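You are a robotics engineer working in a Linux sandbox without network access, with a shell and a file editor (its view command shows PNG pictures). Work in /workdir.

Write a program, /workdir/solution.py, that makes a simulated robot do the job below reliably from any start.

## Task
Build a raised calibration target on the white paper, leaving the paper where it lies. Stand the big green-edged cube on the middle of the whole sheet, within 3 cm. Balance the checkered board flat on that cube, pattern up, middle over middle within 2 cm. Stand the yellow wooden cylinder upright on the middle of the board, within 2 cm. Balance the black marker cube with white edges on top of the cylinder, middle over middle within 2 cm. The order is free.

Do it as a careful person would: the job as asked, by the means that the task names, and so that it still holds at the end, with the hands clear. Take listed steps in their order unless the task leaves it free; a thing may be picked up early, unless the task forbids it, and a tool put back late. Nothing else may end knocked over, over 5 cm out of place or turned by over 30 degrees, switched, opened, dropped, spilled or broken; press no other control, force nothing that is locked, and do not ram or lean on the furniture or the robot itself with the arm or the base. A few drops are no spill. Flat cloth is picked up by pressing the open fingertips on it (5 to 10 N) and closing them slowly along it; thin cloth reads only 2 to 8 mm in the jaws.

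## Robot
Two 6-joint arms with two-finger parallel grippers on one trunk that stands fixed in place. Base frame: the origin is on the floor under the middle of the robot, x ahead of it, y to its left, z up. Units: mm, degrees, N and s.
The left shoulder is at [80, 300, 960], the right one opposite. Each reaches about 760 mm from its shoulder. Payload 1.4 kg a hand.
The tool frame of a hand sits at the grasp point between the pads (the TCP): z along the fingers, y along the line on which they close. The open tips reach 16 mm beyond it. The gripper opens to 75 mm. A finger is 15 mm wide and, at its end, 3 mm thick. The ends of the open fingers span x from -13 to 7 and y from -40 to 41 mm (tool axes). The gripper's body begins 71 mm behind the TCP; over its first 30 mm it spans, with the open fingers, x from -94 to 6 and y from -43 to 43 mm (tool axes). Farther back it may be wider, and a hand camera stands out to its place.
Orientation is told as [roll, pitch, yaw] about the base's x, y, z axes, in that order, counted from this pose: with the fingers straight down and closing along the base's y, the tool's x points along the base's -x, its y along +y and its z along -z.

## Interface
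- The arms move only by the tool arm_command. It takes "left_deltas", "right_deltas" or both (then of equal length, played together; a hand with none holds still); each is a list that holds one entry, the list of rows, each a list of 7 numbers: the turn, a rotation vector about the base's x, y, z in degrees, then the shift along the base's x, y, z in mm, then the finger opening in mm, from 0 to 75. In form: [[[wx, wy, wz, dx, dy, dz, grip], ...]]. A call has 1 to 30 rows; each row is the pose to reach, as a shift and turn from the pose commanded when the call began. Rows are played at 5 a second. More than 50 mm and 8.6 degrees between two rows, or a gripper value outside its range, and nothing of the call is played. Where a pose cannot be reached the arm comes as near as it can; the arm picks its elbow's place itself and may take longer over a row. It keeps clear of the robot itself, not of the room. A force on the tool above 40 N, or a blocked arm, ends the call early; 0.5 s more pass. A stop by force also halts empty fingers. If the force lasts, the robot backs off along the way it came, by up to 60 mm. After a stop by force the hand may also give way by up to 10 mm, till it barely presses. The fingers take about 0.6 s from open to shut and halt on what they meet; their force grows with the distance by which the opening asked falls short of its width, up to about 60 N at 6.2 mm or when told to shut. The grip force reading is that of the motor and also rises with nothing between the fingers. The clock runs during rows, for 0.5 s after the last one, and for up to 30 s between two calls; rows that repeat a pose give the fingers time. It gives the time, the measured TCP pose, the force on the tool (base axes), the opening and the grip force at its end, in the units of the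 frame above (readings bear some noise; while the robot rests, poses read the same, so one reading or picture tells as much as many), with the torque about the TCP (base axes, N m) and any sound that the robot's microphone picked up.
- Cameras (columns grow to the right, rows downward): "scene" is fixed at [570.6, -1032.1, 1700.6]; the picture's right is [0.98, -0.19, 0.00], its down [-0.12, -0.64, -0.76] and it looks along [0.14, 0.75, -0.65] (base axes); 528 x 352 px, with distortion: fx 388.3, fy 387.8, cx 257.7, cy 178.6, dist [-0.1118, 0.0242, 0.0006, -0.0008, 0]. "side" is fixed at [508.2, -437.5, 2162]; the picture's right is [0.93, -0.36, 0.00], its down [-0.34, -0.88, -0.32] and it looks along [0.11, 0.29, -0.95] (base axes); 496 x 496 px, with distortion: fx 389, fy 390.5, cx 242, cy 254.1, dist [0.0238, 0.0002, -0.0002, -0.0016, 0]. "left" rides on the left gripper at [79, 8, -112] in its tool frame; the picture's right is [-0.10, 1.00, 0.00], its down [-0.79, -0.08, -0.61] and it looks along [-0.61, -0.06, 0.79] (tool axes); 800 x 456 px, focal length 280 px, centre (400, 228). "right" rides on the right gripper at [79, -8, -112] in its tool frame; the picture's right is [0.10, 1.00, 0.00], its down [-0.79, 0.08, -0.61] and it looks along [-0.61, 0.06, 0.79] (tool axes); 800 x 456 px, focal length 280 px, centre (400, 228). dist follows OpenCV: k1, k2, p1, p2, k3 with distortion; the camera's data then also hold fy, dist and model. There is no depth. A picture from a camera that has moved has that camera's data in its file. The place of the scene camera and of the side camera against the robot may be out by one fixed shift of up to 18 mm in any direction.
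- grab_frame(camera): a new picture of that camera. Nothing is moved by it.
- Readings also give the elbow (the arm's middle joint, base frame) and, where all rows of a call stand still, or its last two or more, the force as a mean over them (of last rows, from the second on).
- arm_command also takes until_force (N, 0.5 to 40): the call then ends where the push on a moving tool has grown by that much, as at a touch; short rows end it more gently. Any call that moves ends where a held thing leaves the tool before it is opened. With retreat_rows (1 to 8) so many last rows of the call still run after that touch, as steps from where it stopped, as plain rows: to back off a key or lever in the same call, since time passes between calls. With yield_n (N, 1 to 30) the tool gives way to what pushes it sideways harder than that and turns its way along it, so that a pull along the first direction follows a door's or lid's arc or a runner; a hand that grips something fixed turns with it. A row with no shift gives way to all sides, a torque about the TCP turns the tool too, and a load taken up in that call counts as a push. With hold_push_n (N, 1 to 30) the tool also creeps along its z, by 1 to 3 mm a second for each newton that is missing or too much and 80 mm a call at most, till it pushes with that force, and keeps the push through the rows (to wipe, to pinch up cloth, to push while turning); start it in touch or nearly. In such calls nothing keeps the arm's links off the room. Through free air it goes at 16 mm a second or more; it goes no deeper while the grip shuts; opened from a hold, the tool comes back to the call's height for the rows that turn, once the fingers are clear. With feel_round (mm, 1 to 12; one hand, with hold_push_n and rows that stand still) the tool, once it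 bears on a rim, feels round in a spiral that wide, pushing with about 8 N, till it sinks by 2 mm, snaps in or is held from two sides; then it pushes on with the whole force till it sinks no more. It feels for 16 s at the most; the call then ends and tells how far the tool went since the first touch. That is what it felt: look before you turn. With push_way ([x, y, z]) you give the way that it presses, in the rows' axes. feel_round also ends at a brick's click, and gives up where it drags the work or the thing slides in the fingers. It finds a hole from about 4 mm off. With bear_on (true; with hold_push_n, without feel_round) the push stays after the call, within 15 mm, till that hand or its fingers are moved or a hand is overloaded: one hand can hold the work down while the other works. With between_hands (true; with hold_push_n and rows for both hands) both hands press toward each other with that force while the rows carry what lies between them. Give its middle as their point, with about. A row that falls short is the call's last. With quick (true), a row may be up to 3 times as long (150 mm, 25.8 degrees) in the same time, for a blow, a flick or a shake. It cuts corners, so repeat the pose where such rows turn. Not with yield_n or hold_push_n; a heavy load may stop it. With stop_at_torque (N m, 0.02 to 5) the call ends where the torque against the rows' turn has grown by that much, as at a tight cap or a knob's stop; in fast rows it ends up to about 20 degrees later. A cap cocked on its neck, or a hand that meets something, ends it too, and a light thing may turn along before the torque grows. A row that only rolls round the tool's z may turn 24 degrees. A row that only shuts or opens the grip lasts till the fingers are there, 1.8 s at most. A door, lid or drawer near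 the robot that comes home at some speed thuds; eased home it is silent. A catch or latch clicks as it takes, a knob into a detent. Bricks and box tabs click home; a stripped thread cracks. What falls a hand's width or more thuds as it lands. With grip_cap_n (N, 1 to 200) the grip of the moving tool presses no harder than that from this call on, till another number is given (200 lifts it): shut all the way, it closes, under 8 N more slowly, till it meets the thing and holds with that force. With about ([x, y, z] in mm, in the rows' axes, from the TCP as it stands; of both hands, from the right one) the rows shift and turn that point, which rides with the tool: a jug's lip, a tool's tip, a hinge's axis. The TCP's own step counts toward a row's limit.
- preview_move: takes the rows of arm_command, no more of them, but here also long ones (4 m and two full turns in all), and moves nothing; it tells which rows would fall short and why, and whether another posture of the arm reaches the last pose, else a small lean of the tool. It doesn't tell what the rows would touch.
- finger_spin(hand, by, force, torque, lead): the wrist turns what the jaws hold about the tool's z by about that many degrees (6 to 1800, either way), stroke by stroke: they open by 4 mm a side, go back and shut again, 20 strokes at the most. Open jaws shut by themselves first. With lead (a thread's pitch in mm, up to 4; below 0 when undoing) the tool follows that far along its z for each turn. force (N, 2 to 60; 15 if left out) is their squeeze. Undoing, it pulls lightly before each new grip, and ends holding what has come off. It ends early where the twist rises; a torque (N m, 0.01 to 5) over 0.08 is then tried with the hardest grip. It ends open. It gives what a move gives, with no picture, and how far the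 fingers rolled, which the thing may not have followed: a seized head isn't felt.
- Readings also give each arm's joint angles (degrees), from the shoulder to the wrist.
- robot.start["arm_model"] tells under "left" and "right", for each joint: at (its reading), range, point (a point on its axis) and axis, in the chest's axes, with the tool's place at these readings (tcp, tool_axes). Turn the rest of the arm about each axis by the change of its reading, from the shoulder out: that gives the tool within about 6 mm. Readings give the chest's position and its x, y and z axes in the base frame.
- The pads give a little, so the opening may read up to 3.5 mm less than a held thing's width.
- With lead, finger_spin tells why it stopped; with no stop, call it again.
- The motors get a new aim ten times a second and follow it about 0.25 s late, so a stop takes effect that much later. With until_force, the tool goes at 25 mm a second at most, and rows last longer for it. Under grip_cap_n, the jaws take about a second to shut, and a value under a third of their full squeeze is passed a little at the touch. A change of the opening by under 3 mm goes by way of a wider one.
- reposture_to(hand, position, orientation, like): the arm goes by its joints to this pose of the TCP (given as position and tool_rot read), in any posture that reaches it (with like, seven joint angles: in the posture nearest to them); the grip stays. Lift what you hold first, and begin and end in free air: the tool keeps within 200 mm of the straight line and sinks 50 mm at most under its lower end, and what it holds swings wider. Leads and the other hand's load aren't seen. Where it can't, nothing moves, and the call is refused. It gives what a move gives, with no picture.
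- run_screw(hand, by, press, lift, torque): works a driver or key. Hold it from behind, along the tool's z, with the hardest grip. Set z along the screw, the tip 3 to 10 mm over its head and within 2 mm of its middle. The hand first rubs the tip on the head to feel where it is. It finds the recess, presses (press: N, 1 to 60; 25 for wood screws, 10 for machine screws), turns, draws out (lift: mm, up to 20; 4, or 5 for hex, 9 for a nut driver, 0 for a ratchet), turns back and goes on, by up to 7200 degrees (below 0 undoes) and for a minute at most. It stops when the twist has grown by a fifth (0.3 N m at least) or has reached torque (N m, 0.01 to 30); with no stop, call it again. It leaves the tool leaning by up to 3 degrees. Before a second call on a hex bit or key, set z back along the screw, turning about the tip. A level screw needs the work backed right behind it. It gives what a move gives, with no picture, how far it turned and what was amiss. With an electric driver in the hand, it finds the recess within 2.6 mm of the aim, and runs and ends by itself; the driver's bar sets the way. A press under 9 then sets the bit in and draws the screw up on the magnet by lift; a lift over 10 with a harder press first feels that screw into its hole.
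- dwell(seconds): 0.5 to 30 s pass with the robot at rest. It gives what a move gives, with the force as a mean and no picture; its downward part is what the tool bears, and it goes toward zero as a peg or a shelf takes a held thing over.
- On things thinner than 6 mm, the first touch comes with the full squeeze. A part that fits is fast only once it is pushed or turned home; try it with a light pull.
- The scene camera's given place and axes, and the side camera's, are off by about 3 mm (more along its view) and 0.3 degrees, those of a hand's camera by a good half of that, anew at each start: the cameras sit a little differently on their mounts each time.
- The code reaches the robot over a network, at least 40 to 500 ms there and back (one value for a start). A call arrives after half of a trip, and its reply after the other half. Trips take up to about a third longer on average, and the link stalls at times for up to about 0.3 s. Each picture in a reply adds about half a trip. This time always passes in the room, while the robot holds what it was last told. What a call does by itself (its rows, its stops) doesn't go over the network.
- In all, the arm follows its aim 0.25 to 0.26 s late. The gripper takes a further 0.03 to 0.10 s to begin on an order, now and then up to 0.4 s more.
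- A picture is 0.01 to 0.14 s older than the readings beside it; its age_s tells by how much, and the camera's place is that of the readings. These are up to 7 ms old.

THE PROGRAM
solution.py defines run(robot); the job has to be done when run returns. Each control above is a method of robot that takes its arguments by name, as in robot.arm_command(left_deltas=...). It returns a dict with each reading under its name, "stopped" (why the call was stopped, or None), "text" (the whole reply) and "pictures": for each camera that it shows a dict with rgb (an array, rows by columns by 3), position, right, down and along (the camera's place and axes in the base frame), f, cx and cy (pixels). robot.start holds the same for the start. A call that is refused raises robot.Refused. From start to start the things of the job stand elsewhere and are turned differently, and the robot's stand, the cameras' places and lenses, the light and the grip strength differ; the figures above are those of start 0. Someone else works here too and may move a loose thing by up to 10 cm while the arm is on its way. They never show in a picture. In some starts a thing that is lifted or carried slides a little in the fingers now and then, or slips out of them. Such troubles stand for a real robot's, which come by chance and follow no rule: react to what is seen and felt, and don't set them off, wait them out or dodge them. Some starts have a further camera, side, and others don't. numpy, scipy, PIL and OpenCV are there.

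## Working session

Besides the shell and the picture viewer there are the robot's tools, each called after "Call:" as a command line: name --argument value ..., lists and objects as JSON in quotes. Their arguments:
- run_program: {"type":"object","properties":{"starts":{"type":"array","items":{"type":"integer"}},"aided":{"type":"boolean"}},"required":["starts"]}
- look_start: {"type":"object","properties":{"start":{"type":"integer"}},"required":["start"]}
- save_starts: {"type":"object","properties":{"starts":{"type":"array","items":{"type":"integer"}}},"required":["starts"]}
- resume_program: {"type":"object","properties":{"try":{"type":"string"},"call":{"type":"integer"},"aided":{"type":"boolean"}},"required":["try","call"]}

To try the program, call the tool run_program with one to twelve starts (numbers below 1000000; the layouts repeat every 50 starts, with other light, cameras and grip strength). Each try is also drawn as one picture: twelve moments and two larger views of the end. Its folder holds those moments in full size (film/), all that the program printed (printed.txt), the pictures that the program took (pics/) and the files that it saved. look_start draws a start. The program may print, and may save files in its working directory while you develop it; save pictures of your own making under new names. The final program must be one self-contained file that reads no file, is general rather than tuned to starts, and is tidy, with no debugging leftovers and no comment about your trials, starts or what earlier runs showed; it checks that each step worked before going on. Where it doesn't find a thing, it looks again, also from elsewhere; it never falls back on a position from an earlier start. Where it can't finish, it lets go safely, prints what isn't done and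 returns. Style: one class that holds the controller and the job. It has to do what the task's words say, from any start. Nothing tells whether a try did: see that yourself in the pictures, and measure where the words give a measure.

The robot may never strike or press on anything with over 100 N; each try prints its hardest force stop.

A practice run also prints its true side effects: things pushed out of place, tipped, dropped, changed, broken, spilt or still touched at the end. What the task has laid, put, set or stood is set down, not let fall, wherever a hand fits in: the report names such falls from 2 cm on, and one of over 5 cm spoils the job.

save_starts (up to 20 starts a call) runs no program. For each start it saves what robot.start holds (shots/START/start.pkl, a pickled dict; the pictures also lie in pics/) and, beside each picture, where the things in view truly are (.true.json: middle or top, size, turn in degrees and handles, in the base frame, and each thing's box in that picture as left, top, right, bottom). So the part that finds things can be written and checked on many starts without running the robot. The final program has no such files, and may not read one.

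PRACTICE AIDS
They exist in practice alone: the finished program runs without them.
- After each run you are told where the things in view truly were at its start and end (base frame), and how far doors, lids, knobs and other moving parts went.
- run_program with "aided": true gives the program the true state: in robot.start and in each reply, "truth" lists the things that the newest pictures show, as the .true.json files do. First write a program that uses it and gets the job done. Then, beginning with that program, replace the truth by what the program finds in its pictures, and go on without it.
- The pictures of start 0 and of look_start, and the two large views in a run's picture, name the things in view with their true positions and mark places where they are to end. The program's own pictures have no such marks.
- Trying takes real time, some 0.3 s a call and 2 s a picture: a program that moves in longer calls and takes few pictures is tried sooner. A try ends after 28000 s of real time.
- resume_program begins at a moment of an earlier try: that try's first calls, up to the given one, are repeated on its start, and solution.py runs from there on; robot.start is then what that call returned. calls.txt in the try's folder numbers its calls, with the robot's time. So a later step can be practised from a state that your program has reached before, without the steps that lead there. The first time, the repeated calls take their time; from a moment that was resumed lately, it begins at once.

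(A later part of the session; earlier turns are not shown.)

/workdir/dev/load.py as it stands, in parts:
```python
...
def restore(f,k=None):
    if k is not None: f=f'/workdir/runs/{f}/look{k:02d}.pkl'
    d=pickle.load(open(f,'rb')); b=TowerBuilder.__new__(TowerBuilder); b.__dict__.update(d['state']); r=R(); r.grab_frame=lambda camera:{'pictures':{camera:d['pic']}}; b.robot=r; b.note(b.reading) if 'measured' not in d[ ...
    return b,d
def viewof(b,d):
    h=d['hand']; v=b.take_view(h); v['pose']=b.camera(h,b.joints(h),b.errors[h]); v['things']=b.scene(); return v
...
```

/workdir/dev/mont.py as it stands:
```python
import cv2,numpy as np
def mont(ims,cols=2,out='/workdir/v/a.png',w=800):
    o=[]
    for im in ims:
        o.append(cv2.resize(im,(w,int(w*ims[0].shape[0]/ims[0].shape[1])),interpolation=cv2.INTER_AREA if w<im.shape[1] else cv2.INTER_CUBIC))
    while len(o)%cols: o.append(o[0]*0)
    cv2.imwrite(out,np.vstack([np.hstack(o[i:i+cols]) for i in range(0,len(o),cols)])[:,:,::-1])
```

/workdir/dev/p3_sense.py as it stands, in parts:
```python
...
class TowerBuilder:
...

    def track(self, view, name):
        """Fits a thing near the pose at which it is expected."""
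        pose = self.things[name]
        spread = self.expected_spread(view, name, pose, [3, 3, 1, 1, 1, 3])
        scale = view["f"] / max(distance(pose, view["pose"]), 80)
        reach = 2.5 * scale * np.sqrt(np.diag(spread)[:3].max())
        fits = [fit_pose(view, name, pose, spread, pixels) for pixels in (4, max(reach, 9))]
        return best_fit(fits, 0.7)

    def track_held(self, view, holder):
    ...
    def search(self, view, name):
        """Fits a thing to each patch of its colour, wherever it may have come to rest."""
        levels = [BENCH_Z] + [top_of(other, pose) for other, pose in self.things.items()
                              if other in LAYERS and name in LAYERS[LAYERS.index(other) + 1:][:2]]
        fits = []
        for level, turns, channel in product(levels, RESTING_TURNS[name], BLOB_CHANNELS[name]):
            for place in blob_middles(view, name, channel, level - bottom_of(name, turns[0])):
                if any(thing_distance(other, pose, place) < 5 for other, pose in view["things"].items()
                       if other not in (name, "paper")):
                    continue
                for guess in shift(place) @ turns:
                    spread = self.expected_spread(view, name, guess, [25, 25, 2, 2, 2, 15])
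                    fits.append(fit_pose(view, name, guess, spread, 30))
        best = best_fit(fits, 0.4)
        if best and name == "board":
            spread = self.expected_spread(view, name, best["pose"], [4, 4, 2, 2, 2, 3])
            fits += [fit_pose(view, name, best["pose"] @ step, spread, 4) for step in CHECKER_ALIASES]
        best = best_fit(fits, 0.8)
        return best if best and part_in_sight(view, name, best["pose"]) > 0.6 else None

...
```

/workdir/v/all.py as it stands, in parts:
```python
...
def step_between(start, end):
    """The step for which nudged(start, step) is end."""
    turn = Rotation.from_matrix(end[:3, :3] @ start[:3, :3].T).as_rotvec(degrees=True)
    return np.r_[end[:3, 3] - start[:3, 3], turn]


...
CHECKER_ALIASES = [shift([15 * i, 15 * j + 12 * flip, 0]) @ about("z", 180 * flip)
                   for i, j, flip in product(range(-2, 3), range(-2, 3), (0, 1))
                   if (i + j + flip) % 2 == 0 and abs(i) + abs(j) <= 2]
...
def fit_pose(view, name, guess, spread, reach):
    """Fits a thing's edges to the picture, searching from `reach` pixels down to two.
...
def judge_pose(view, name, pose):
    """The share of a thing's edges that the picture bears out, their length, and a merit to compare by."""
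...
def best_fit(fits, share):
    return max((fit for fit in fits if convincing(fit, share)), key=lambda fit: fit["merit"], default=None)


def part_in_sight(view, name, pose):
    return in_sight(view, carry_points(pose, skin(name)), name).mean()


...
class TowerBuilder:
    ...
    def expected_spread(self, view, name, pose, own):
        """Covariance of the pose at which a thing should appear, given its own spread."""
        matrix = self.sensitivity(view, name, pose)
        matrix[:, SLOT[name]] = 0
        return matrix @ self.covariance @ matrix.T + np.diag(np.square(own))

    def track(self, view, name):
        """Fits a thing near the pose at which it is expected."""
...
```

```bash
cd /workdir/dev; cat devwrap.py load.py c12.py b1.py; ls ../runs | tail -30
```

```text
import pickle, time, traceback
np.set_printoptions(precision=1,suppress=True,linewidth=200)
def true_things(T):
    o={}
    for t in T or []:
        n={'calibration board':'board','marker cube':'marker','wooden cylinder':'cylinder','paper sheet':'paper','test cube':'green'}.get(t['name'])
        if n=='green' and t['size'][0]<50: n='blue' if t['size'][0]>35 else None
        if n: o[n]=t
    return o
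class Spy:
    def __init__(s,r): s.r=r; s.start=r.start; s.Refused=r.Refused; s.n=0; s.last=None
    def arm_command(s,**k): s.n+=1; return s.r.arm_command(**k)
    def reposture_to(s,**k): s.n+=1; return s.r.reposture_to(**k)
    def grab_frame(s,**k): s.n+=1; s.last=s.r.grab_frame(**k); return s.last
class Dev(TowerBuilder):
    def report(s): print('offsets',np.array([s.offset(n) for n in LAYERS]))
    log=[]; k=0
    def say(s,*a): print('[%d %.0fs]'%(s.robot.n,s.reading['time_s']),*a,file=open('log.txt','a'))
    def attempt(s,step,*a):
        def logged():
            try: return step(*a)
            except RuntimeError as e: s.say('Setback',e); raise
        return super().attempt(logged)
    def take_view(s,hand):
        s.view=super().take_view(hand)
        return s.view
    def follow(s,hand,path,speed,bearing_load=True):
        q0=s.joints(hand); a0=arm_joints(inverse(FOOT[hand])@s.command[hand])
        try: super().follow(hand,path,speed,bearing_load)
        finally:
            s.log.append(dict(hand=hand,path=path,speed=speed,q0=q0,a0=a0,q=s.joints(hand),a=arm_joints(inverse(FOOT[hand])@s.command[hand]),held=s.held.get(hand),sag=s.sag[hand].copy(),bl=bearing_load,raw=s.reading[hand+'_joint angles'],n=s.robot.n))
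            pickle.dump(s.log,open('moves.pkl','wb'))
    def play(s,hand,poses,openings):
        t=super().play(hand,poses,openings)
        if t: s.say('TROUBLE',t,len(poses),[l for l in s.reading['text'].split('\n') if 'reach' in l or 'sound' in l or 'hear' in l])
        return t
    def restate(s,hand,pose):
        t=s.reading['time_s']; m=s.measured[hand]; super().restate(hand,pose); s.say('RESTATE',hand,'dt %.1f'%(s.reading['time_s']-t),'moved',step_between(m,s.measured[hand]),'dev',step_between(s.measured[hand],pose),s.reading['stopped'])
    def look(s,hand,*w):
        import copy
        state=copy.deepcopy({k:v for k,v in s.__dict__.items() if k not in ('robot','view','reading')}); state['reading']={k:v for k,v in s.reading.items() if k!='pictures'}
        held=dict(s.held); seen=super().look(hand,*w); T=true_things(s.robot.last.get('truth')); sc=s.scene(); o=''
        for n in SIZE:
            if n in seen:
                o+=' '+n[:3]
                if n in T: o+=str(sc[n][:3,3]-T[n]['centre'])+('t%d/%s'%(tilt(likest(n,sc[n],np.eye(4))),T[n].get('tilt')) if T[n].get('tilt') else '')
        for h,(n,g) in s.held.items(): o+=' grip%s'%step_between(inverse(held[h][1]),inverse(g))
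        if 'edge' in seen: o+=' edge %.1f'%s.edge
        pic=s.robot.last['pictures'][hand]; im=pic['rgb'].copy()
        for n,p in sc.items():
            for j,(ch,e) in enumerate(edge_sets(s.view,n,p)):
                for u in project(s.view,e[:,:3])[0] if len(e) else []: cv2.circle(im,(int(round(u[0])),int(round(u[1]))),0,((255,0,0) if n in seen else (0,0,255)),-1)
        cv2.putText(im,'%d %s'%(s.k,hand),(5,445),0,.7,(255,255,0),2)
        cv2.imwrite('look%02d.jpg'%s.k,im[:,:,::-1],[cv2.IMWRITE_JPEG_QUALITY,92])
        pickle.dump(dict(state=state,hand=hand,wanted=w,pic=pic,truth=T),open('look%02d.pkl'%s.k,'wb'))
        s.say('look%d'%s.k,hand[0],o); s.k+=1
        return seen
    def tell(s,tag,hand,tool):
        s.say('  ',tag,hand[0],'miss',step_between(tool,s.tool(hand)),'F',np.array(s.reading[hand+'_ft_force']).round(),'w',s.width(hand),'at',tool[:3,3].round(),'el %d'%s.joints(hand)[2])
    def glide(s,hand,tool,speed,bearing_load=True): super().glide(hand,tool,speed,bearing_load); s.tell('glide' if bearing_load else 'unload',hand,tool)
    def travel(s,hand,goal,may_clear=True): super().travel(hand,goal,may_clear); s.tell('travel',hand,s.links(hand,goal)[-1])
    def set_fingers(s,hand,*o): super().set_fingers(hand,*o); s.say('   fingers',hand[0],o[-1],s.width(hand),s.reading[hand+'_grip_force'])
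    def plan_step(s,name):
        p=super().plan_step(name)
        if 'hand' not in p: s.say('NO PLAN',name); return p
        t=p['stroke'][0] if 'stroke' in p else p['tool']
        s.say('PLAN',p['name'],'pull' if 'stroke' in p else 'relay' if p.get('relay') else 'direct',p['hand'],'ease %.2f pitch %d heading %d'%(p['ease'],np.degrees(np.arccos(-t[2,2])),bearing(t[:3,2])),'offsets',np.array([s.offset(n) for n in LAYERS]),'grip',p['grip'][:3,3] if 'grip' in p else '')
        return p
def run(robot):
    b=Dev(Spy(robot))
    b.build()
    b.say('END offsets',np.array([b.offset(n) for n in LAYERS]))
import pickle,sys,glob,json,time,os
D=os.path.dirname(os.path.abspath(__file__)) if '__file__' in globals() else '/workdir/dev'
exec(compile(''.join(open(f).read() for f in sorted(glob.glob('/workdir/dev/p[0-9]_*.py'))),'/workdir/v/all.py','exec'))
open('/workdir/v/all.py','w').write(''.join(open(f).read() for f in sorted(glob.glob('/workdir/dev/p[0-9]_*.py'))))
np.set_printoptions(precision=1,suppress=True,linewidth=170)
from mont import mont
def true_things(T):
    o={}
    for t in T:
        n={'calibration board':'board','marker cube':'marker','wooden cylinder':'cylinder','paper sheet':'paper','test cube':'green'}.get(t['name'])
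        if n=='green' and t['size'][0]<50: n='blue' if t['size'][0]>35 else None
        if n=='paper':
            c=np.array(t['own_corners']); d=c[1]-c[0]+c[2]-c[3]; o[n]=shift(np.r_[t['centre'][:2],860.25])@about('z',bearing(d))
        elif n: o[n]=shift(t['centre'])@about('z',t.get('yaw',0))
    return o
def layout(n):
    T=[]
    for f in glob.glob(f'/workdir/shots/{n}/pics/*.true.json'):
        j=json.load(open(f)); T+=j if isinstance(j,list) else j.get('things',j.get('truth'))
    return true_things(T)
def draw(rgb,view,things):
    im=cv2.resize(rgb,None,fx=2,fy=2,interpolation=cv2.INTER_CUBIC)
    for n,p in things.items():
        for k,(ch,e) in enumerate(edge_sets(view,n,p)):
            if len(e):
                for u in project(view,e[:,:3])[0]: cv2.circle(im,(int(u[0]*2+1),int(u[1]*2+1)),1,(255,0,0) if k==0 else (0,0,255),-1)
    return im
class R: pass
def restore(f,k=None):
    if k is not None: f=f'/workdir/runs/{f}/look{k:02d}.pkl'
    d=pickle.load(open(f,'rb')); b=TowerBuilder.__new__(TowerBuilder); b.__dict__.update(d['state']); r=R(); r.grab_frame=lambda camera:{'pictures':{camera:d['pic']}}; b.robot=r; b.note(b.reading) if 'measured' not in d['state'] else 0
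    return b,d
def viewof(b,d):
    h=d['hand']; v=b.take_view(h); v['pose']=b.camera(h,b.joints(h),b.errors[h]); v['things']=b.scene(); return v
def crop(v,rgb,n,p,size=520,reach=4,label=''):
    u=project(v,carry_points(p,corners(n)))[0]; c=(u.min(0)+u.max(0))/2; h=np.ptp(u,axis=0).max()/2+14; z=size/2/h
    M=np.array([[z,0,size/2-z*c[0]],[0,z,size/2-z*c[1]]]); im=cv2.warpAffine(rgb,M,(size,size),flags=cv2.INTER_CUBIC)
    for ch,e in edge_sets(v,n,p):
        if len(e):
            f=match_edges(v,ch,e,reach)[0]; px=project(v,e[:,:3])[0]
            for q,o,nn in zip(px,f,e[:,3:5]):
                a=tuple((M@[*q,1]).round().astype(int).tolist()); cv2.circle(im,a,1,(0,0,255) if np.isfinite(o) else (255,0,0),-1)
                if np.isfinite(o): cv2.circle(im,tuple((M@[*(q+nn*o),1]).round().astype(int).tolist()),1,(0,255,0),-1)
    j=judge_pose(v,n,p); cv2.putText(im,'%s s%.2f m%.2f'%(label,j['share'],j['merit']),(4,size-8),0,.6,(255,0,255),2)
    return im
# wanted things that a look did not see: how much of them should have been visible, and had they really moved?
exec(open('load.py').read())
import re
for r in sorted(glob.glob('/workdir/runs/0[23][0-9]_*')):
    if os.path.basename(r)[:3] not in('020','026','027','030'): continue
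    for line in open(r+'/log.txt'):
        m=re.match(r'\[\d+ \d+s\] look(\d+) (.)(.*)',line)
        if not m: continue
        k=int(m.group(1)); b,d=restore(os.path.basename(r),k)
        for n in d['wanted']:
            if n in SIZE and n in b.things and n[:3] not in m.group(3):
                v=viewof(b,d); p=b.things[n]; j=judge_pose(v,n,p); T=d['truth'].get(n)
                err=np.hypot(*(p[:2,3]-T['centre'][:2])) if T else -1
                print(os.path.basename(r),k,n,'err %3d'%err,'len %4d share %.2f part %.2f dist %3d camz %3d'%(j['length'],j['share'],part_in_sight(v,n,p),distance(p,v['pose']),v['pose'][2,3]-BENCH_Z),'vacated' if vacated(v,n,p) else '','doubted' if n in b.doubted else '')
# replay of stored looks with the present vision code
exec(open('load.py').read())
from multiprocessing import Pool
cv2.setNumThreads(1)
def one(f):
    b,d=restore(f); before=b.scene(); held={n:h for h,(n,g) in b.held.items()}; g0=dict(b.held); tv=b.take_view; V={}
    def take(h): V['v']=tv(h); return V['v']
    b.take_view=take; t=time.time(); seen=b.look(d['hand'],*d['wanted']); t=time.time()-t; v=V['v']; sc=b.scene(); T=d['truth']
    err={n:sc[n][:3,3]-T[n]['centre'] for n in seen if n in T}
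    o=[]
    for n in sc:
        part=part_in_sight(v,n,sc[n]); dist=distance(sc[n],v['pose'])
        if n not in seen and not (n=="board" and held.get(n)==d["hand"]) and (n in held or n in d['wanted'] or part>0.7 and dist<350 and n in LAYERS): o.append('MISS %s%s(%.1f,%d)'%(n,'*'*(n in held),part,dist))
    return f,d['hand'],err,held,o,t,{n:(tilt(likest(n,sc[n],np.eye(4))),T[n].get('tilt',0),distance(sc[n],v['pose'])) for n in err}
if __name__=='__main__':
    fs=sorted(f for r in sys.argv[1:] for f in glob.glob(f'/workdir/runs/{r}/look*.pkl'))
    with Pool(2) as p: res=p.map(one,fs)
    gauge={}; stats={}
    for f,h,err,held,o,t,tl in res:
        run=f.split('/')[-2]; k=int(f[-6:-4]) if f[-7]=='k' else int(f[-7:-4]); ref=[e for n,e in err.items() if n in ('board','green','paper','marker') and n not in held]
        if ref: gauge[run]=np.mean(ref,0)*[1,1,0]
        if k<8: continue
        for n,e in err.items():
            e=e-gauge[run]; stats.setdefault(n+'*'*(n in held),[]).append(np.r_[e,abs(tl[n][0]-tl[n][1])])
            if n!='blue' and (np.linalg.norm(e)>4.5 or abs(tl[n][0]-tl[n][1])>3): o.append('OFF %s%s %s t%d/%d d%d'%(n,'*'*(n in held),e,*tl[n]))
        if o: print(run,k,h[0],' '.join(o))
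    for n,e in sorted(stats.items()): e=np.array(e); print(n,len(e),'mean',e.mean(0),'sd',e.std(0))
    print('time',np.percentile([r[5] for r in res],[50,90,100]))
026_start122
026_start151
026_start158
026_start162
026_start164
026_start167
026_start170
026_start173
026_start176
027_start101
027_start102
027_start103
027_start106
027_start116
027_start118
027_start121
027_start123
027_start124
027_start125
027_start127
027_start128
028_start157
028_start160
029_start157
030_start205
030_start207
030_start210
030_start219
030_start257
030_start269
```

```bash
cd /workdir; cat runs/030_start210/log.txt | grep -v "glide\|travel\|fingers" | head -70; cat dev/mont.py
```

```text
[6 14s] look0 l  pap[-6.4  1.9  0.2] gre[-19.8  -5.5   0. ] cyl[ 5.7  4.5 -0. ]
[8 18s] look1 l  pap[-22.1  -5.6   0.2] cyl[-21.7 -10.3  -0. ]
[10 22s] look2 l  pap[-23.7  -5.    0.2] boa[-28.3  -4.9   0. ] mar[-24.3  -2.1   0. ] blu[-28.6  -8.3  -0. ]
[12 31s] look3 l  pap[-23.5  -4.2   0.2] boa[-26.9  -4.4   0. ] mar[-23.9  -2.2   0. ]
[15 39s] look4 r  pap[-13.3   4.7   0.3] boa[-12.7   3.7   0.1] mar[-13.    3.6  -0.1]
[17 42s] look5 r  pap[-13.2   5.1   0.3] boa[-12.5   4.1   0.1] cyl[-11.9   5.2  -0. ] blu[-10.7   3.9  -0.1]
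[19 45s] look6 r  pap[-14.2   5.5   0.2] gre[-14.7   5.8   0.1] mar[-14.    4.9   0. ] cyl[-13.3   5.7  -0.1]
[21 48s] look7 r  pap[-14.1   5.3   0.3] boa[-13.7   4.6   0.1] gre[-14.9   5.4   0. ] mar[-13.9   4.6   0. ] cyl[-13.1   5.7  -0.1]
[24 56s] look8 r  pap[-14.2   5.8   0.2] boa[-13.6   5.    0.1] mar[-14.   5.   0.] edge 314.9
[24 56s] PLAN green direct left ease 0.59 pitch 63 heading -35 offsets [inf inf inf inf] grip [-18.    0.   23.8]
[28 68s] look9 l  pap[-14.3   6.1   0.3] gre[-15.8   6.    0.1] mar[-14.1   5.    0.1] edge 313.9
[30 72s] look10 l  pap[18.8 35.8  0.2] gre[-15.9   5.9   0.1] mar[-14.3   4.9   0.1]
[31 76s] PLAN green direct left ease 0.59 pitch 63 heading -35 offsets [inf inf inf inf] grip [-18.    0.   23.8]
[34 81s] look11 l  pap[-14.2   6.5   0.3] gre[-15.9   5.9   0. ] mar[-14.3   4.9   0.1] edge 314.0
[34 81s] PLAN green direct right ease 0.59 pitch 63 heading 54 offsets [inf inf inf inf] grip [-18.    0.   23.8]
[38 97s] look12 r 
[40 101s] look13 l  gre[-15.8   5.8   0. ] edge 313.8
[43 110s] look14 r  gre[-15.3   6.    0. ] edge 312.6
[47 118s] look15 r  gre[-15.6   6.1   0. ]
[51 128s] look16 r  pap[-13.5   5.7   0.3] gre[-12.9   5.2   0.4] mar[-14.1   5.1   0.1] grip[ 1.4 -0.1 -0.5 -0.2 -0.   0.3]
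[53 131s] look17 r  pap[-13.9   6.1   0.3] gre[-13.7   6.1  -0.1] mar[-14.1   5.1   0.1] grip[-0.  -0.   0.1 -0.1 -0.   0.1]
[55 137s]    unload r miss [ 0.3  0.1 -0.3  0.6 -0.1  0.1] F [2. 0. 2.] w 59.7 at [563. -40. 913.] el 72
[58 142s] look18 r  pap[-18.5  -4.9   0.4] gre[-12.5  -2.9   0.4] mar[-14.7  -1.5   0.1]
[58 142s] PLAN board pull right ease 1.04 pitch 21 heading 0 offsets [21.2  inf  inf  inf] grip 
[61 148s] look19 r  pap[-16.7  -4.8   0.6] boa[-15.8  -2.3   0.1] gre[-13.4  -3.1   0.3] blu[-15.1  -5.   -0.2]
[63 152s] look20 r  pap[-16.3  -5.1   0.7] gre[-13.4  -3.3   0.3] blu[-14.7  -5.   -0.2]
[67 159s] look21 r  pap[-16.2  -5.2   0.7] blu[-14.5  -5.   -0.2]
[72 170s] look22 r  pap[-16.4  -5.7   0.8] boa[-17.  -32.1   0. ] gre[-13.9  -3.1   0.1]
[77 178s] look23 r  pap[-16.9  -5.8   0.9] boa[-17.3 -31.8   0. ] gre[-14.5  -3.3   0.1] mar[-14.3  -2.1  -0. ]
[81 186s] look24 r  pap[-16.7  -6.    0.9] boa[-17.6 -31.5   0. ] mar[-14.4  -2.1  -0. ] edge 314.0
[81 186s] PLAN board direct left ease 0.83 pitch 68 heading -90 offsets [22.5  inf  inf  inf] grip [-59. -39.   0.]
[86 199s] look25 l  boa[-17.3 -32.    0.1] edge 314.5
[87 202s] Setback the left hand is held up
[92 219s] look26 r  pap[-16.4  -5.9   0.9] gre[-14.6  -4.1   0.1] cyl[-15.4  -6.   -0.2] edge 318.5
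[92 219s] PLAN board direct right ease 0.69 pitch 68 heading 29 offsets [22.1  inf  inf  inf] grip [ 39.3 -39.    0. ]
[95 226s] RESTATE right dt 0.8 moved [ 0.1  0.4 -0.1  0.1  0.1 -0. ] dev [-0.1 -0.4  0.1 -0.1 -0.1  0. ] None
[95 226s] TROUBLE fell short 22 []
[95 226s] Setback the right hand fell short
[98 234s] look27 r  pap[-16.1  -5.8   0.9] gre[-14.6  -4.3   0.1] cyl[-15.5  -6.4  -0.2]
[98 234s] PLAN board direct right ease 0.70 pitch 68 heading -30 offsets [21.9  inf  inf  inf] grip [-39.3 -39.    0. ]
[101 240s] look28 r  pap[-15.8  -5.6   0.9] boa[-19.6 -29.1   0.4] blu[-16.3  -6.1  -0.2]
[103 244s] look29 r  boa[-19.4 -29.2   0.4] blu[-16.2  -6.1  -0.2]
[105 248s] look30 r  boa[-19.3 -29.4   0.4] blu[-16.   -6.3  -0.3]
[109 259s] look31 r  pap[-15.7  -5.6   0.9] gre[-14.3  -4.1   0.2] grip[0. 0. 0. 0. 0. 0.]
[111 264s] look32 l  pap[-15.7  -5.5   0.8] boa[-12.6  -7.8  -3. ]t2/2 grip[-23.3   0.1  -3.5   0.5   0.9  -0.3]
[116 275s] look33 r  pap[-15.5  -5.5   0.8] gre[-13.3  -4.2   0.1] mar[-14.1  -2.8  -0.2] grip[0. 0. 0. 0. 0. 0.]
[118 279s] look34 l  pap[-15.1  -5.3   0.7] gre[-13.3  -4.3   0.2] mar[-14.2  -2.8  -0.2] grip[0. 0. 0. 0. 0. 0.] edge 315.5
[123 292s] look35 r  pap[-15.   -5.3   0.7] gre[-13.3  -4.3   0.1] mar[-14.2  -2.8  -0.2] grip[0. 0. 0. 0. 0. 0.]
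[125 295s] look36 l  pap[-14.9  -5.2   0.7] boa[-13.8  -4.4   0. ]t18/19 gre[-13.3  -4.4   0.2] mar[-14.2  -2.8  -0.2] grip[-2.9 -2.9 -2.5 -0.   0.2  0.1] edge 315.2
[130 304s] look37 r  pap[-14.8  -4.2   0.7] gre[-14.3  -3.4   0.2] mar[-14.2  -2.8  -0.2] grip[0. 0. 0. 0. 0. 0.]
[132 307s] look38 l  pap[-14.8  -4.2   0.7] boa[-15.5  -3.5   0.4]t18/18 gre[-14.3  -3.4   0.2] mar[-14.2  -2.8  -0.2] grip[-0.7  0.1 -0.4 -0.1  0.   0.1] edge 315.5
[134 313s]    unload r miss [ 1.2  1.  -1.9  0.  -0.5  0. ] F [-1. -1.  3.] w 18.0 at [526. -32. 948.] el 107
[135 315s]    unload r miss [ 4.9  5.3 18.2  2.8 -3.7 -0. ] F [ 1. -1.  4.] w 18.0 at [522. -34. 927.] el 107
[138 320s] look39 r  pap[-16.1  -6.3   0.7] boa[-16.4  -4.1   0.3]t0/1 gre[-16.5  -3.5   1. ]t0/1 mar[-16.6  -1.5   0. ]
[138 320s] PLAN cylinder direct right ease 0.34 pitch 72 heading -23 offsets [22.2  8.   inf  inf] grip [-8.6  0.  32.8]
[142 336s] look40 r  cyl[-16.6  -8.1  -0.1]
[144 340s] look41 r  pap[-16.2  -6.4   0.7] cyl[-16.5  -8.   -0.1] blu[-18.8  -7.3  -0.2]
[148 346s] look42 r  pap[-16.2  -6.4   0.7] cyl[-16.6  -7.8  -0.1]
[152 356s] look43 r  boa[-16.5  -3.8   0.2] cyl[-14.7  -2.1  -0.3]t1/2 grip[-0.5 -0.5 -0.4 -0.3  0.2  0.9]
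[154 359s] look44 r  boa[-16.5  -3.9   0.2] cyl[-15.3  -2.9  -0.6]t0/1 grip[ 0.6 -0.1 -0.6 -0.1  0.1  0.3]
[156 364s]    unload r miss [ 0.1  0.2 -0.2  0.2 -0.4  0.1] F [1. 1. 2.] w 34.4 at [ 564.  -10. 1004.] el 95
[159 370s] look45 r  boa[-16.7  -4.2   0.2] cyl[-14.9  -3.5   0.2]
[159 370s] PLAN marker direct right ease 1.05 pitch 60 heading -16 offsets [22.   8.   3.3  inf] grip [0. 0. 3.]
[162 375s] look46 r  pap[-16.8  -5.8   0.7] gre[-17.   -4.5   0.8] mar[-17.4  -1.8   0.1] blu
[164 379s] look47 r  pap[-16.8  -5.8   0.7] gre[-17.   -4.5   0.8] mar[-17.5  -1.8   0.1] blu
[166 382s] look48 r  mar[-17.3  -1.8   0. ] blu[-19.5  -6.7  -0.2]
[170 392s] look49 r  mar[-16.5  -5.5   1.3] cyl[-15.   -4.2   0.3] grip[-1.8 -0.7 -0.2  0.1  0.  -0.2]
[172 395s] look50 r  boa[-16.3  -4.4   0.2] mar[-16.8  -5.3  -0.3] cyl[-15.5  -4.3   0.2] grip[ 0.  0. -0.  0.  0. -0.]
[174 400s]    unload r miss [-0.2 -0.5 -0.7  0.1 -0.1 -0.2] F [2. 1. 0.] w 49.4 at [ 572.   -9. 1035.] el 68
[177 405s] look51 r  boa[-16.6  -4.6   0.2] mar[-16.3  -5.    0.3] cyl[-15.7  -4.3   0.2]
import cv2,numpy as np
def mont(ims,cols=2,out='/workdir/v/a.png',w=800):
    o=[]
    for im in ims:
        o.append(cv2.resize(im,(w,int(w*ims[0].shape[0]/ims[0].shape[1])),interpolation=cv2.INTER_AREA if w<im.shape[1] else cv2.INTER_CUBIC))
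    while len(o)%cols: o.append(o[0]*0)
    cv2.imwrite(out,np.vstack([np.hstack(o[i:i+cols]) for i in range(0,len(o),cols)])[:,:,::-1])
```

```bash
cd /workdir/dev; time python c12.py 2>&1 | tail -80
```

```text
026_start119 50 marker err   2 len  600 share 0.33 part 1.00 dist 139 camz -50  
026_start122 21 board err  11 len    0 share 0.00 part 0.93 dist 235 camz  38  
026_start122 22 board err  11 len    0 share 0.00 part 0.94 dist 188 camz  31  
026_start158 38 marker err   5 len  394 share 0.57 part 1.00 dist 134 camz -10  
026_start162 21 board err   6 len    0 share 0.00 part 0.80 dist 225 camz  36  
026_start162 22 board err   6 len    0 share 0.00 part 0.80 dist 176 camz  29  
026_start162 37 marker err   6 len  387 share 0.29 part 1.00 dist 136 camz -13  
026_start164 36 cylinder err  54 len  361 share 0.00 part 1.00 dist 183 camz  68 vacated 
026_start167 29 board err  14 len    0 share 0.00 part 0.80 dist 230 camz  37  
026_start167 30 board err  14 len    0 share 0.00 part 0.80 dist 179 camz  30  
026_start173 21 board err   2 len    0 share 0.00 part 0.93 dist 235 camz  36  
026_start173 22 board err   2 len    0 share 0.00 part 0.91 dist 187 camz  30  
026_start173 24 green err   4 len    0 share 0.00 part 0.03 dist 429 camz 305  
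026_start176 24 green err   6 len    0 share 0.00 part 0.05 dist 428 camz 305  
027_start101 27 board err   3 len    0 share 0.00 part 0.93 dist 236 camz  36  
027_start101 28 board err   3 len    0 share 0.00 part 0.93 dist 188 camz  29  
027_start101 36 board err   5 len   68 share 0.25 part 0.10 dist 116 camz 113  
027_start101 40 board err  94 len 3324 share 0.11 part 0.59 dist  63 camz  36  
027_start101 42 board err  94 len 1303 share 0.03 part 0.96 dist 251 camz 218 vacated doubted
027_start101 43 board err  94 len 1259 share 0.03 part 0.96 dist 262 camz 231 vacated doubted
027_start101 55 green err   6 len  123 share 0.58 part 0.25 dist 350 camz 260  
027_start102 34 cylinder err 142 len  270 share 0.00 part 1.00 dist 247 camz 217 vacated doubted
027_start102 50 marker err   6 len  501 share 0.02 part 1.00 dist 137 camz -16  
027_start103 12 paper err  56 len  652 share 0.00 part 0.55 dist 160 camz  83  
027_start103 13 paper err  56 len  522 share 0.01 part 0.75 dist 381 camz 200  
027_start106 21 board err   5 len    0 share 0.00 part 0.80 dist 225 camz  35  
027_start106 22 board err   5 len    0 share 0.00 part 0.80 dist 175 camz  29  
027_start106 24 green err   8 len    0 share 0.00 part 0.11 dist 428 camz 305  
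027_start116 24 green err   7 len    0 share 0.00 part 0.03 dist 427 camz 304  
027_start118 34 board err  14 len 1110 share 0.09 part 0.90 dist 249 camz 172 vacated doubted
027_start118 35 board err  14 len  915 share 0.05 part 0.93 dist 314 camz 219  doubted
027_start118 36 board err  14 len  814 share 0.09 part 0.81 dist 314 camz 227  doubted
027_start118 37 board err  14 len 1182 share 0.08 part 0.79 dist 301 camz 218  doubted
027_start118 38 board err  14 len 1299 share 0.04 part 0.93 dist 257 camz 179 vacated doubted
027_start118 39 board err  14 len 1117 share 0.05 part 0.51 dist 231 camz 185  doubted
027_start118 40 board err  14 len 1125 share 0.09 part 0.70 dist 384 camz 205  doubted
027_start118 41 board err  14 len 1202 share 0.14 part 0.46 dist 283 camz 180  doubted
027_start118 42 board err  14 len  644 share 0.09 part 0.16 dist 255 camz 144  doubted
027_start118 43 board err  14 len  484 share 0.12 part 0.69 dist 408 camz 205  doubted
027_start118 44 board err  14 len  819 share 0.02 part 0.91 dist 292 camz 152 vacated doubted
027_start118 45 board err  14 len 1278 share 0.04 part 0.63 dist 240 camz 185  doubted
027_start118 46 board err  14 len    0 share 0.00 part 0.00 dist 571 camz 245  doubted
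027_start118 47 board err  14 len  646 share 0.07 part 0.71 dist 501 camz 209  doubted
027_start118 48 board err  14 len  319 share 0.03 part 0.13 dist 478 camz 185  doubted
027_start118 49 board err  14 len 1032 share 0.13 part 0.93 dist 410 camz 226  doubted
027_start118 50 board err  14 len  857 share 0.11 part 0.94 dist 376 camz 153  doubted
027_start118 51 board err  14 len 1337 share 0.06 part 0.51 dist 294 camz 184  doubted
027_start118 52 board err  14 len    0 share 0.00 part 0.00 dist 637 camz 227  doubted
027_start118 53 board err  14 len    0 share 0.00 part 0.00 dist 538 camz 207  doubted
027_start118 54 board err  14 len    0 share 0.00 part 0.00 dist 588 camz 186  doubted
027_start121 22 board err   3 len    0 share 0.00 part 0.80 dist 179 camz  28  
027_start121 24 green err   4 len    2 share 0.00 part 0.02 dist 430 camz 303  
027_start123 21 board err   2 len    0 share 0.00 part 0.91 dist 235 camz  34  
027_start123 22 board err   2 len    0 share 0.00 part 0.93 dist 189 camz  27  
027_start123 24 green err   5 len    0 share 0.00 part 0.03 dist 427 camz 303  
027_start124 36 board err   3 len    0 share 0.00 part 0.40 dist 129 camz  88  
027_start125 47 marker err   8 len  518 share 0.13 part 1.00 dist 133 camz -15  
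027_start127 16 board err  55 len 2043 share 0.07 part 0.51 dist 113 camz 114  
027_start127 17 board err  55 len 2444 share 0.01 part 0.57 dist  99 camz  99  
027_start128 27 board err   9 len    0 share 0.00 part 0.91 dist 236 camz  36  
027_start128 28 board err   9 len    0 share 0.00 part 0.91 dist 188 camz  32  
027_start128 29 board err  15 len 1115 share 0.12 part 1.00 dist 253 camz 171 vacated doubted
027_start128 34 board err  23 len 3214 share 0.15 part 0.70 dist  80 camz  37  
027_start128 41 paper err  18 len  670 share 0.03 part 0.54 dist 153 camz  63  
027_start128 54 green err   9 len    0 share 0.00 part 0.02 dist 433 camz 305  
030_start205 24 green err   1 len    0 share 0.00 part 0.08 dist 428 camz 305  
030_start207 29 board err  14 len    0 share 0.00 part 0.80 dist 224 camz  35  
030_start207 30 board err  14 len   54 share 0.00 part 0.80 dist 174 camz  31  
030_start207 32 green err  11 len    0 share 0.00 part 0.00 dist 520 camz 298  
030_start207 56 marker err  11 len  285 share 0.50 part 1.00 dist 182 camz -11  
030_start207 57 marker err  11 len  523 share 0.00 part 1.00 dist 136 camz -21  
030_start210 12 green err  16 len  521 share 0.24 part 0.78 dist 217 camz 110  
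030_start210 20 board err  71 len 2125 share 0.00 part 0.57 dist 117 camz 116  
030_start210 21 board err  72 len 2746 share 0.00 part 0.60 dist 102 camz  99  
030_start210 32 green err  14 len   24 share 0.18 part 0.34 dist 521 camz 351  
030_start219 48 marker err   1 len  440 share 0.33 part 1.00 dist 186 camz -49  
030_start219 49 marker err   1 len  594 share 0.10 part 1.00 dist 140 camz -50  
030_start257 57 marker err  16 len  617 share 0.00 part 1.00 dist 134 camz -28  
030_start269 46 marker err   4 len  443 share 0.53 part 1.00 dist 185 camz -49  
030_start269 47 marker err   4 len  585 share 0.19 part 1.00 dist 142 camz -52  
real	0m13.816s
user	0m12.130s
sys	0m0.968s
```

```bash
cd /workdir/dev; cat > c13.py <<'E'
# margins of checker aliases against the tracked fit
exec(open('load.py').read())
from multiprocessing import Pool
cv2.setNumThreads(1)
def one(f):
    b,d=restore(f)
    if 'board' not in b.things or not d['truth'] or 'board' not in d['truth']: return
    v=viewof(b,d); fit=b.track(v,'board')
    if not fit: return
    T=d['truth']; g=[b.things[n][:2,3]-T[n]['centre'][:2] for n in ('paper','green','marker') if n in T and n in b.things]
    g=np.median(g,0) if g else np.zeros(2)
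    spread=b.expected_spread(v,'board',fit['pose'],[4,4,2,2,2,3])
    t=time.time()
    al=[fit_pose(v,'board',fit['pose']@s,spread,4) for s in CHECKER_ALIASES if np.abs(s-np.eye(4)).max()>1e-6]
    t=time.time()-t
    a=best_fit(al,0.7)
    e=lambda x:np.hypot(*(x['pose'][:2,3]-T['board']['centre'][:2]-g))
    return f,e(fit),fit['share'],fit['merit'],(e(a),a['share'],a['merit']) if a else None,t,part_in_sight(v,'board',fit['pose'])
if __name__=='__main__':
    fs=sorted(f for r in ('020','026','027','030') for f in glob.glob(f'/workdir/runs/{r}_*/look*.pkl'))
    with Pool(2) as p: res=[r for r in p.map(one,fs) if r]
    print(len(res),'time',np.percentile([r[5] for r in res],[50,100]))
    for f,e,s,m,a,t,part in res:
        if a and (a[2]>m-0.08 or e>18): print(f[14:],'fit e%.0f s%.2f m%.2f'%(e,s,m),'alias e%.0f s%.2f m%.2f'%a,'margin %.2f part %.2f'%(a[2]-m,part))
E
time python c13.py
```

```text
903 time [0.1 0.4]
020_start24/look44.pkl fit e2 s1.00 m2.27 alias e4 s1.00 m2.21 margin -0.07 part 0.17
020_start25/look17.pkl fit e2 s1.00 m1.57 alias e26 s0.88 m1.81 margin 0.24 part 0.60
020_start25/look35.pkl fit e1 s0.95 m1.31 alias e20 s0.97 m1.33 margin 0.02 part 0.24
020_start25/look50.pkl fit e1 s1.00 m2.28 alias e4 s1.00 m2.29 margin 0.01 part 0.09
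020_start25/look51.pkl fit e3 s1.00 m2.20 alias e6 s0.97 m2.16 margin -0.04 part 0.34
020_start27/look47.pkl fit e3 s1.00 m2.27 alias e4 s1.00 m2.27 margin 0.00 part 0.24
020_start27/look48.pkl fit e2 s1.00 m2.23 alias e3 s1.00 m2.22 margin -0.01 part 0.37
020_start29/look09.pkl fit e3 s0.80 m1.57 alias e32 s0.92 m1.66 margin 0.09 part 0.46
020_start29/look14.pkl fit e4 s0.76 m1.61 alias e33 s0.76 m1.63 margin 0.02 part 0.51
020_start29/look16.pkl fit e3 s1.00 m1.56 alias e27 s0.87 m1.76 margin 0.20 part 0.56
020_start29/look17.pkl fit e3 s1.00 m1.56 alias e26 s0.89 m1.68 margin 0.11 part 0.61
020_start53/look14.pkl fit e4 s0.79 m1.65 alias e26 s0.92 m1.78 margin 0.13 part 0.76
020_start53/look42.pkl fit e2 s1.00 m2.28 alias e3 s1.00 m2.24 margin -0.04 part 0.21
020_start54/look04.pkl fit e21 s1.00 m2.26 alias e24 s0.94 m1.89 margin -0.38 part 0.73
020_start54/look38.pkl fit e5 s0.86 m1.78 alias e35 s0.81 m1.73 margin -0.05 part 0.51
020_start55/look20.pkl fit e2 s0.92 m1.70 alias e29 s0.96 m1.73 margin 0.03 part 0.80
020_start55/look21.pkl fit e2 s0.90 m1.64 alias e32 s0.94 m1.69 margin 0.04 part 0.80
020_start57/look16.pkl fit e4 s1.00 m1.57 alias e26 s0.86 m1.74 margin 0.18 part 0.54
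020_start57/look17.pkl fit e3 s1.00 m1.56 alias e26 s0.88 m1.70 margin 0.14 part 0.63
020_start69/look22.pkl fit e1 s1.00 m1.56 alias e28 s0.86 m1.68 margin 0.11 part 0.54
020_start69/look23.pkl fit e1 s1.00 m1.56 alias e27 s0.90 m1.69 margin 0.13 part 0.64
020_start72/look37.pkl fit e1 s0.74 m1.51 alias e28 s0.70 m1.45 margin -0.06 part 0.54
020_start72/look48.pkl fit e1 s1.00 m2.21 alias e4 s1.00 m2.20 margin -0.01 part 0.13
020_start72/look49.pkl fit e2 s1.00 m2.21 alias e31 s1.00 m2.13 margin -0.08 part 0.29
026_start107/look16.pkl fit e4 s1.00 m1.57 alias e25 s0.85 m1.71 margin 0.15 part 0.51
026_start107/look17.pkl fit e2 s1.00 m1.56 alias e26 s0.89 m1.74 margin 0.17 part 0.63
026_start107/look21.pkl fit e3 s1.00 m2.25 alias e30 s1.00 m2.19 margin -0.06 part 0.70
026_start107/look22.pkl fit e3 s0.99 m2.10 alias e30 s1.00 m2.11 margin 0.01 part 0.57
026_start107/look50.pkl fit e2 s0.80 m1.67 alias e4 s0.80 m1.67 margin 0.01 part 0.47
026_start119/look20.pkl fit e1 s1.00 m1.51 alias e18 s1.00 m1.50 margin -0.01 part 0.17
026_start119/look22.pkl fit e2 s1.00 m1.56 alias e27 s0.87 m1.72 margin 0.16 part 0.56
026_start119/look23.pkl fit e1 s1.00 m1.56 alias e27 s0.89 m1.68 margin 0.12 part 0.64
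026_start119/look35.pkl fit e1 s0.81 m1.67 alias e29 s0.80 m1.61 margin -0.06 part 0.57
026_start119/look54.pkl fit e1 s1.00 m2.25 alias e3 s1.00 m2.24 margin -0.00 part 0.20
026_start151/look14.pkl fit e7 s0.92 m1.84 alias e25 s0.99 m1.89 margin 0.05 part 0.60
026_start151/look41.pkl fit e0 s1.00 m2.26 alias e3 s1.00 m2.27 margin 0.01 part 0.13
026_start158/look30.pkl fit e1 s1.00 m1.47 alias e19 s1.00 m1.72 margin 0.25 part 0.17
026_start164/look14.pkl fit e1 s0.73 m1.64 alias e31 s0.75 m1.63 margin -0.01 part 0.66
026_start164/look17.pkl fit e1 s1.00 m1.56 alias e27 s0.87 m1.81 margin 0.24 part 0.59
026_start164/look48.pkl fit e3 s1.00 m2.28 alias e3 s1.00 m2.28 margin 0.00 part 0.06
026_start164/look49.pkl fit e2 s1.00 m2.27 alias e3 s1.00 m2.28 margin 0.00 part 0.11
026_start167/look04.pkl fit e21 s1.00 m2.29 alias e23 s1.00 m1.95 margin -0.33 part 0.53
026_start167/look48.pkl fit e2 s1.00 m2.24 alias e5 s1.00 m2.25 margin 0.00 part 0.14
026_start167/look49.pkl fit e2 s1.00 m2.24 alias e3 s1.00 m2.24 margin 0.00 part 0.27
026_start170/look04.pkl fit e19 s1.00 m2.17 alias e16 s0.77 m1.57 margin -0.60 part 0.89
026_start170/look48.pkl fit e1 s1.00 m2.24 alias e3 s1.00 m2.24 margin 0.00 part 0.36
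026_start176/look29.pkl fit e1 s1.00 m1.50 alias e27 s1.00 m1.49 margin -0.01 part 0.29
026_start176/look32.pkl fit e1 s0.94 m2.08 alias e30 s1.00 m2.04 margin -0.04 part 0.66
026_start176/look40.pkl fit e0 s1.00 m2.22 alias e30 s1.00 m2.15 margin -0.07 part 0.19
027_start101/look14.pkl fit e4 s0.94 m1.93 alias e26 s0.99 m1.98 margin 0.05 part 0.60
027_start101/look30.pkl fit e5 s1.00 m1.57 alias e6 s1.00 m1.57 margin -0.00 part 0.13
027_start101/look31.pkl fit e2 s1.00 m1.57 alias e32 s0.87 m1.62 margin 0.05 part 0.49
027_start101/look32.pkl fit e2 s1.00 m1.57 alias e18 s1.00 m1.57 margin 0.00 part 0.44
027_start101/look38.pkl fit e2 s1.00 m1.57 alias e28 s1.00 m1.57 margin 0.01 part 0.49
027_start101/look39.pkl fit e2 s1.00 m1.52 alias e28 s1.00 m1.55 margin 0.03 part 0.56
027_start101/look47.pkl fit e2 s1.00 m2.14 alias e4 s1.00 m2.06 margin -0.08 part 0.59
027_start101/look51.pkl fit e2 s1.00 m2.04 alias e32 s1.00 m2.06 margin 0.03 part 0.66
027_start101/look52.pkl fit e1 s0.99 m1.83 alias e31 s0.99 m1.88 margin 0.05 part 0.71
027_start101/look53.pkl fit e2 s0.95 m1.81 alias e32 s0.97 m1.87 margin 0.06 part 0.69
027_start103/look04.pkl fit e19 s1.00 m2.26 alias e16 s0.77 m1.71 margin -0.55 part 0.94
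027_start103/look56.pkl fit e1 s1.00 m2.26 alias e4 s1.00 m2.25 margin -0.01 part 0.26
027_start116/look07.pkl fit e2 s1.00 m2.21 alias e31 s1.00 m2.17 margin -0.04 part 0.26
027_start116/look35.pkl fit e1 s0.77 m1.61 alias e28 s0.78 m1.58 margin -0.03 part 0.71
027_start118/look04.pkl fit e18 s1.00 m2.26 alias e21 s0.75 m1.80 margin -0.46 part 0.89
027_start118/look22.pkl fit e5 s1.00 m1.56 alias e22 s0.88 m1.82 margin 0.26 part 0.60
027_start118/look80.pkl fit e5 s1.00 m2.21 alias e28 s1.00 m2.17 margin -0.04 part 0.60
027_start118/look81.pkl fit e4 s0.98 m1.96 alias e28 s0.97 m1.99 margin 0.03 part 0.71
027_start118/look82.pkl fit e3 s0.96 m1.94 alias e30 s0.97 m2.00 margin 0.06 part 0.70
027_start121/look20.pkl fit e7 s0.78 m1.67 alias e18 s0.79 m1.69 margin 0.01 part 0.81
027_start124/look46.pkl fit e2 s1.00 m2.25 alias e2 s1.00 m2.25 margin -0.00 part 0.11
027_start125/look06.pkl fit e1 s1.00 m2.26 alias e30 s1.00 m2.18 margin -0.07 part 0.30
027_start125/look17.pkl fit e2 s1.00 m1.55 alias e27 s0.88 m1.79 margin 0.25 part 0.59
027_start125/look35.pkl fit e2 s0.95 m1.33 alias e21 s0.94 m1.33 margin 0.01 part 0.30
027_start125/look51.pkl fit e2 s1.00 m2.22 alias e4 s1.00 m2.21 margin -0.01 part 0.29
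027_start128/look06.pkl fit e3 s1.00 m2.28 alias e4 s1.00 m2.28 margin -0.00 part 0.21
027_start128/look31.pkl fit e4 s1.00 m1.52 alias e24 s1.00 m1.69 margin 0.16 part 0.16
027_start128/look32.pkl fit e2 s1.00 m1.50 alias e19 s0.91 m1.53 margin 0.03 part 0.63
027_start128/look33.pkl fit e2 s0.99 m1.43 alias e20 s0.93 m1.67 margin 0.24 part 0.73
030_start205/look40.pkl fit e1 s1.00 m2.21 alias e29 s1.00 m2.14 margin -0.07 part 0.17
030_start207/look18.pkl fit e3 s1.00 m1.56 alias e24 s0.86 m1.75 margin 0.19 part 0.54
030_start207/look19.pkl fit e2 s1.00 m1.56 alias e25 s0.91 m1.70 margin 0.14 part 0.64
030_start210/look04.pkl fit e31 s1.00 m2.26 alias e28 s0.77 m1.70 margin -0.57 part 0.93
030_start210/look22.pkl fit e29 s0.78 m1.51 alias e4 s1.00 m2.29 margin 0.78 part 0.66
030_start210/look23.pkl fit e30 s0.76 m1.48 alias e3 s1.00 m2.29 margin 0.80 part 0.66
030_start210/look24.pkl fit e27 s0.77 m1.60 alias e4 s1.00 m2.20 margin 0.60 part 0.96
030_start210/look25.pkl fit e31 s0.83 m1.58 alias e1 s1.00 m2.16 margin 0.58 part 0.80
030_start210/look28.pkl fit e31 s0.74 m1.62 alias e2 s1.00 m2.17 margin 0.56 part 0.87
030_start210/look29.pkl fit e28 s0.72 m1.52 alias e5 s0.99 m2.04 margin 0.52 part 0.91
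030_start210/look30.pkl fit e26 s0.71 m1.49 alias e5 s0.98 m1.94 margin 0.45 part 0.90
030_start210/look43.pkl fit e1 s1.00 m2.17 alias e3 s1.00 m2.17 margin 0.00 part 0.33
030_start210/look50.pkl fit e2 s1.00 m2.23 alias e2 s1.00 m2.23 margin 0.00 part 0.16
030_start210/look51.pkl fit e1 s1.00 m2.23 alias e1 s1.00 m2.23 margin 0.00 part 0.23
030_start210/look52.pkl fit e2 s1.00 m2.24 alias e3 s1.00 m2.18 margin -0.06 part 0.30
030_start219/look22.pkl fit e4 s1.00 m1.52 alias e23 s1.00 m1.51 margin -0.01 part 0.17
030_start219/look26.pkl fit e1 s1.00 m1.53 alias e31 s1.00 m1.53 margin -0.00 part 0.11
030_start219/look28.pkl fit e3 s1.00 m1.57 alias e27 s0.87 m1.71 margin 0.14 part 0.56
030_start219/look29.pkl fit e1 s1.00 m1.56 alias e27 s0.89 m1.67 margin 0.10 part 0.66
030_start219/look44.pkl fit e1 s1.00 m2.15 alias e3 s1.00 m2.15 margin 0.01 part 0.40
030_start219/look53.pkl fit e2 s1.00 m2.23 alias e3 s1.00 m2.24 margin 0.01 part 0.19
030_start257/look04.pkl fit e20 s1.00 m2.23 alias e40 s0.99 m2.07 margin -0.16 part 0.80
030_start257/look16.pkl fit e4 s1.00 m1.56 alias e26 s0.86 m1.75 margin 0.18 part 0.56
030_start257/look17.pkl fit e3 s1.00 m1.56 alias e26 s0.89 m1.72 margin 0.15 part 0.63
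030_start257/look26.pkl fit e5 s1.00 m2.23 alias e26 s1.00 m2.18 margin -0.05 part 0.79
030_start257/look27.pkl fit e4 s1.00 m2.08 alias e29 s1.00 m2.07 margin -0.01 part 0.71
030_start257/look28.pkl fit e3 s0.97 m2.04 alias e32 s0.98 m2.05 margin 0.00 part 0.69
030_start257/look52.pkl fit e0 s0.76 m1.54 alias e3 s0.82 m1.64 margin 0.10 part 0.36
030_start257/look54.pkl fit e0 s0.88 m1.79 alias e3 s0.87 m1.78 margin -0.00 part 0.53
030_start269/look20.pkl fit e1 s1.00 m1.52 alias e20 s1.00 m1.53 margin 0.01 part 0.17
030_start269/look22.pkl fit e3 s1.00 m1.55 alias e29 s0.87 m1.72 margin 0.16 part 0.57
030_start269/look23.pkl fit e2 s1.00 m1.54 alias e29 s0.90 m1.64 margin 0.09 part 0.67
030_start269/look42.pkl fit e2 s1.00 m2.16 alias e1 s1.00 m2.17 margin 0.00 part 0.40
030_start269/look51.pkl fit e1 s1.00 m2.26 alias e3 s1.00 m2.25 margin -0.01 part 0.21
real	2m30.657s
user	4m41.368s
sys	0m3.442s
```

```bash
cd /workdir/dev; mkdir -p old5; cp p*.py old5/; python - <<'E'
import re
s=open('p3_sense.py').read()
s=s.replace('''        fits = [fit_pose(view, name, pose, spread, pixels) for pixels in (4, max(reach, 9))]
        return best_fit(fits, 0.7)
''','''        fit = best_fit([fit_pose(view, name, pose, spread, pixels) for pixels in (4, max(reach, 9))], 0.7)
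        rival = best_fit(self.aliases(view, fit), 0.95) if name == "board" and fit and fit["share"] < 0.9 else None
        return rival if rival and rival["merit"] > fit["merit"] + 0.35 else fit
''')
s=s.replace('''    def track(self, view, name):
''','''    def aliases(self, view, fit):
        """Fits of the board a square or two away from this one."""
        spread = self.expected_spread(view, "board", fit["pose"], [4, 4, 2, 2, 2, 3])
        return [fit_pose(view, "board", fit["pose"] @ step, spread, 4) for step in CHECKER_ALIASES]

    def track(self, view, name):
''')
s=s.replace('''            spread = self.expected_spread(view, name, best["pose"], [4, 4, 2, 2, 2, 3])
            fits += [fit_pose(view, name, best["pose"] @ step, spread, 4) for step in CHECKER_ALIASES]
''','''            fits += self.aliases(view, best)
''')
open('p3_sense.py','w').write(s)
E
python - <<'E'
import os; os.chdir('/workdir/dev')
exec(open('load.py').read())
ims=[cv2.imread(f'/workdir/runs/030_start210/look{k:02d}.jpg')[:,:,::-1] for k in (9,10,11,17,18,20)]
mont(ims,2)
b,d=restore('030_start210',10); v=viewof(b,d)
print(judge_pose(v,'paper',b.things['paper']),part_in_sight(v,'paper',b.things['paper']))
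f=b.track(v,'paper'); print(f and (f['share'],f['length'],step_between(b.things['paper'],f['pose'])))
f=b.search(v,'paper'); print(f and (f['share'],f['length'],step_between(b.things['paper'],f['pose']),part_in_sight(v,'paper',f['pose']), np.sqrt(np.diag(np.linalg.inv(f['information']+np.eye(6)*1e-4)))))
for k in (9,10,11,17,18,19): print(k,{n:(t['centre'],t.get('yaw')) for n,t in restore('030_start210',k)[1]['truth'].items() if n in('paper','green')})
E
```

```text
{'share': np.float64(0.9999999999856063), 'merit': np.float64(1.7492418879532496), 'length': np.float64(69.47540712222755)} 0.7676767676767676
None
(np.float64(0.9999999999903649), np.float64(103.78699064926003), array([ 16.8,   9.7,  -0.2,  -2.6,  -0.5, -98.1]), np.float64(0.696969696969697), array([95.8, 97.9, 14.3,  6.5,  6.6, 31.1]))
9 {'green': ([429.0, 300.0, 890.0], 55.0), 'paper': ([580.0, -30.0, 860.0], None)}
10 {'green': ([429.0, 300.0, 890.0], 55.0), 'paper': ([580.0, -30.0, 860.0], None)}
11 {'green': ([429.0, 300.0, 890.0], 55.0), 'paper': ([580.0, -30.0, 860.0], None)}
17 {'green': ([578.0, -30.0, 897.0], 80.0), 'paper': ([580.0, -30.0, 860.0], None)}
18 {'green': ([579.0, -12.0, 890.0], 88.0), 'paper': ([588.0, -31.0, 860.0], None)}
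19 {'green': ([579.0, -12.0, 890.0], 88.0), 'paper': ([588.0, -31.0, 860.0], None)}
```

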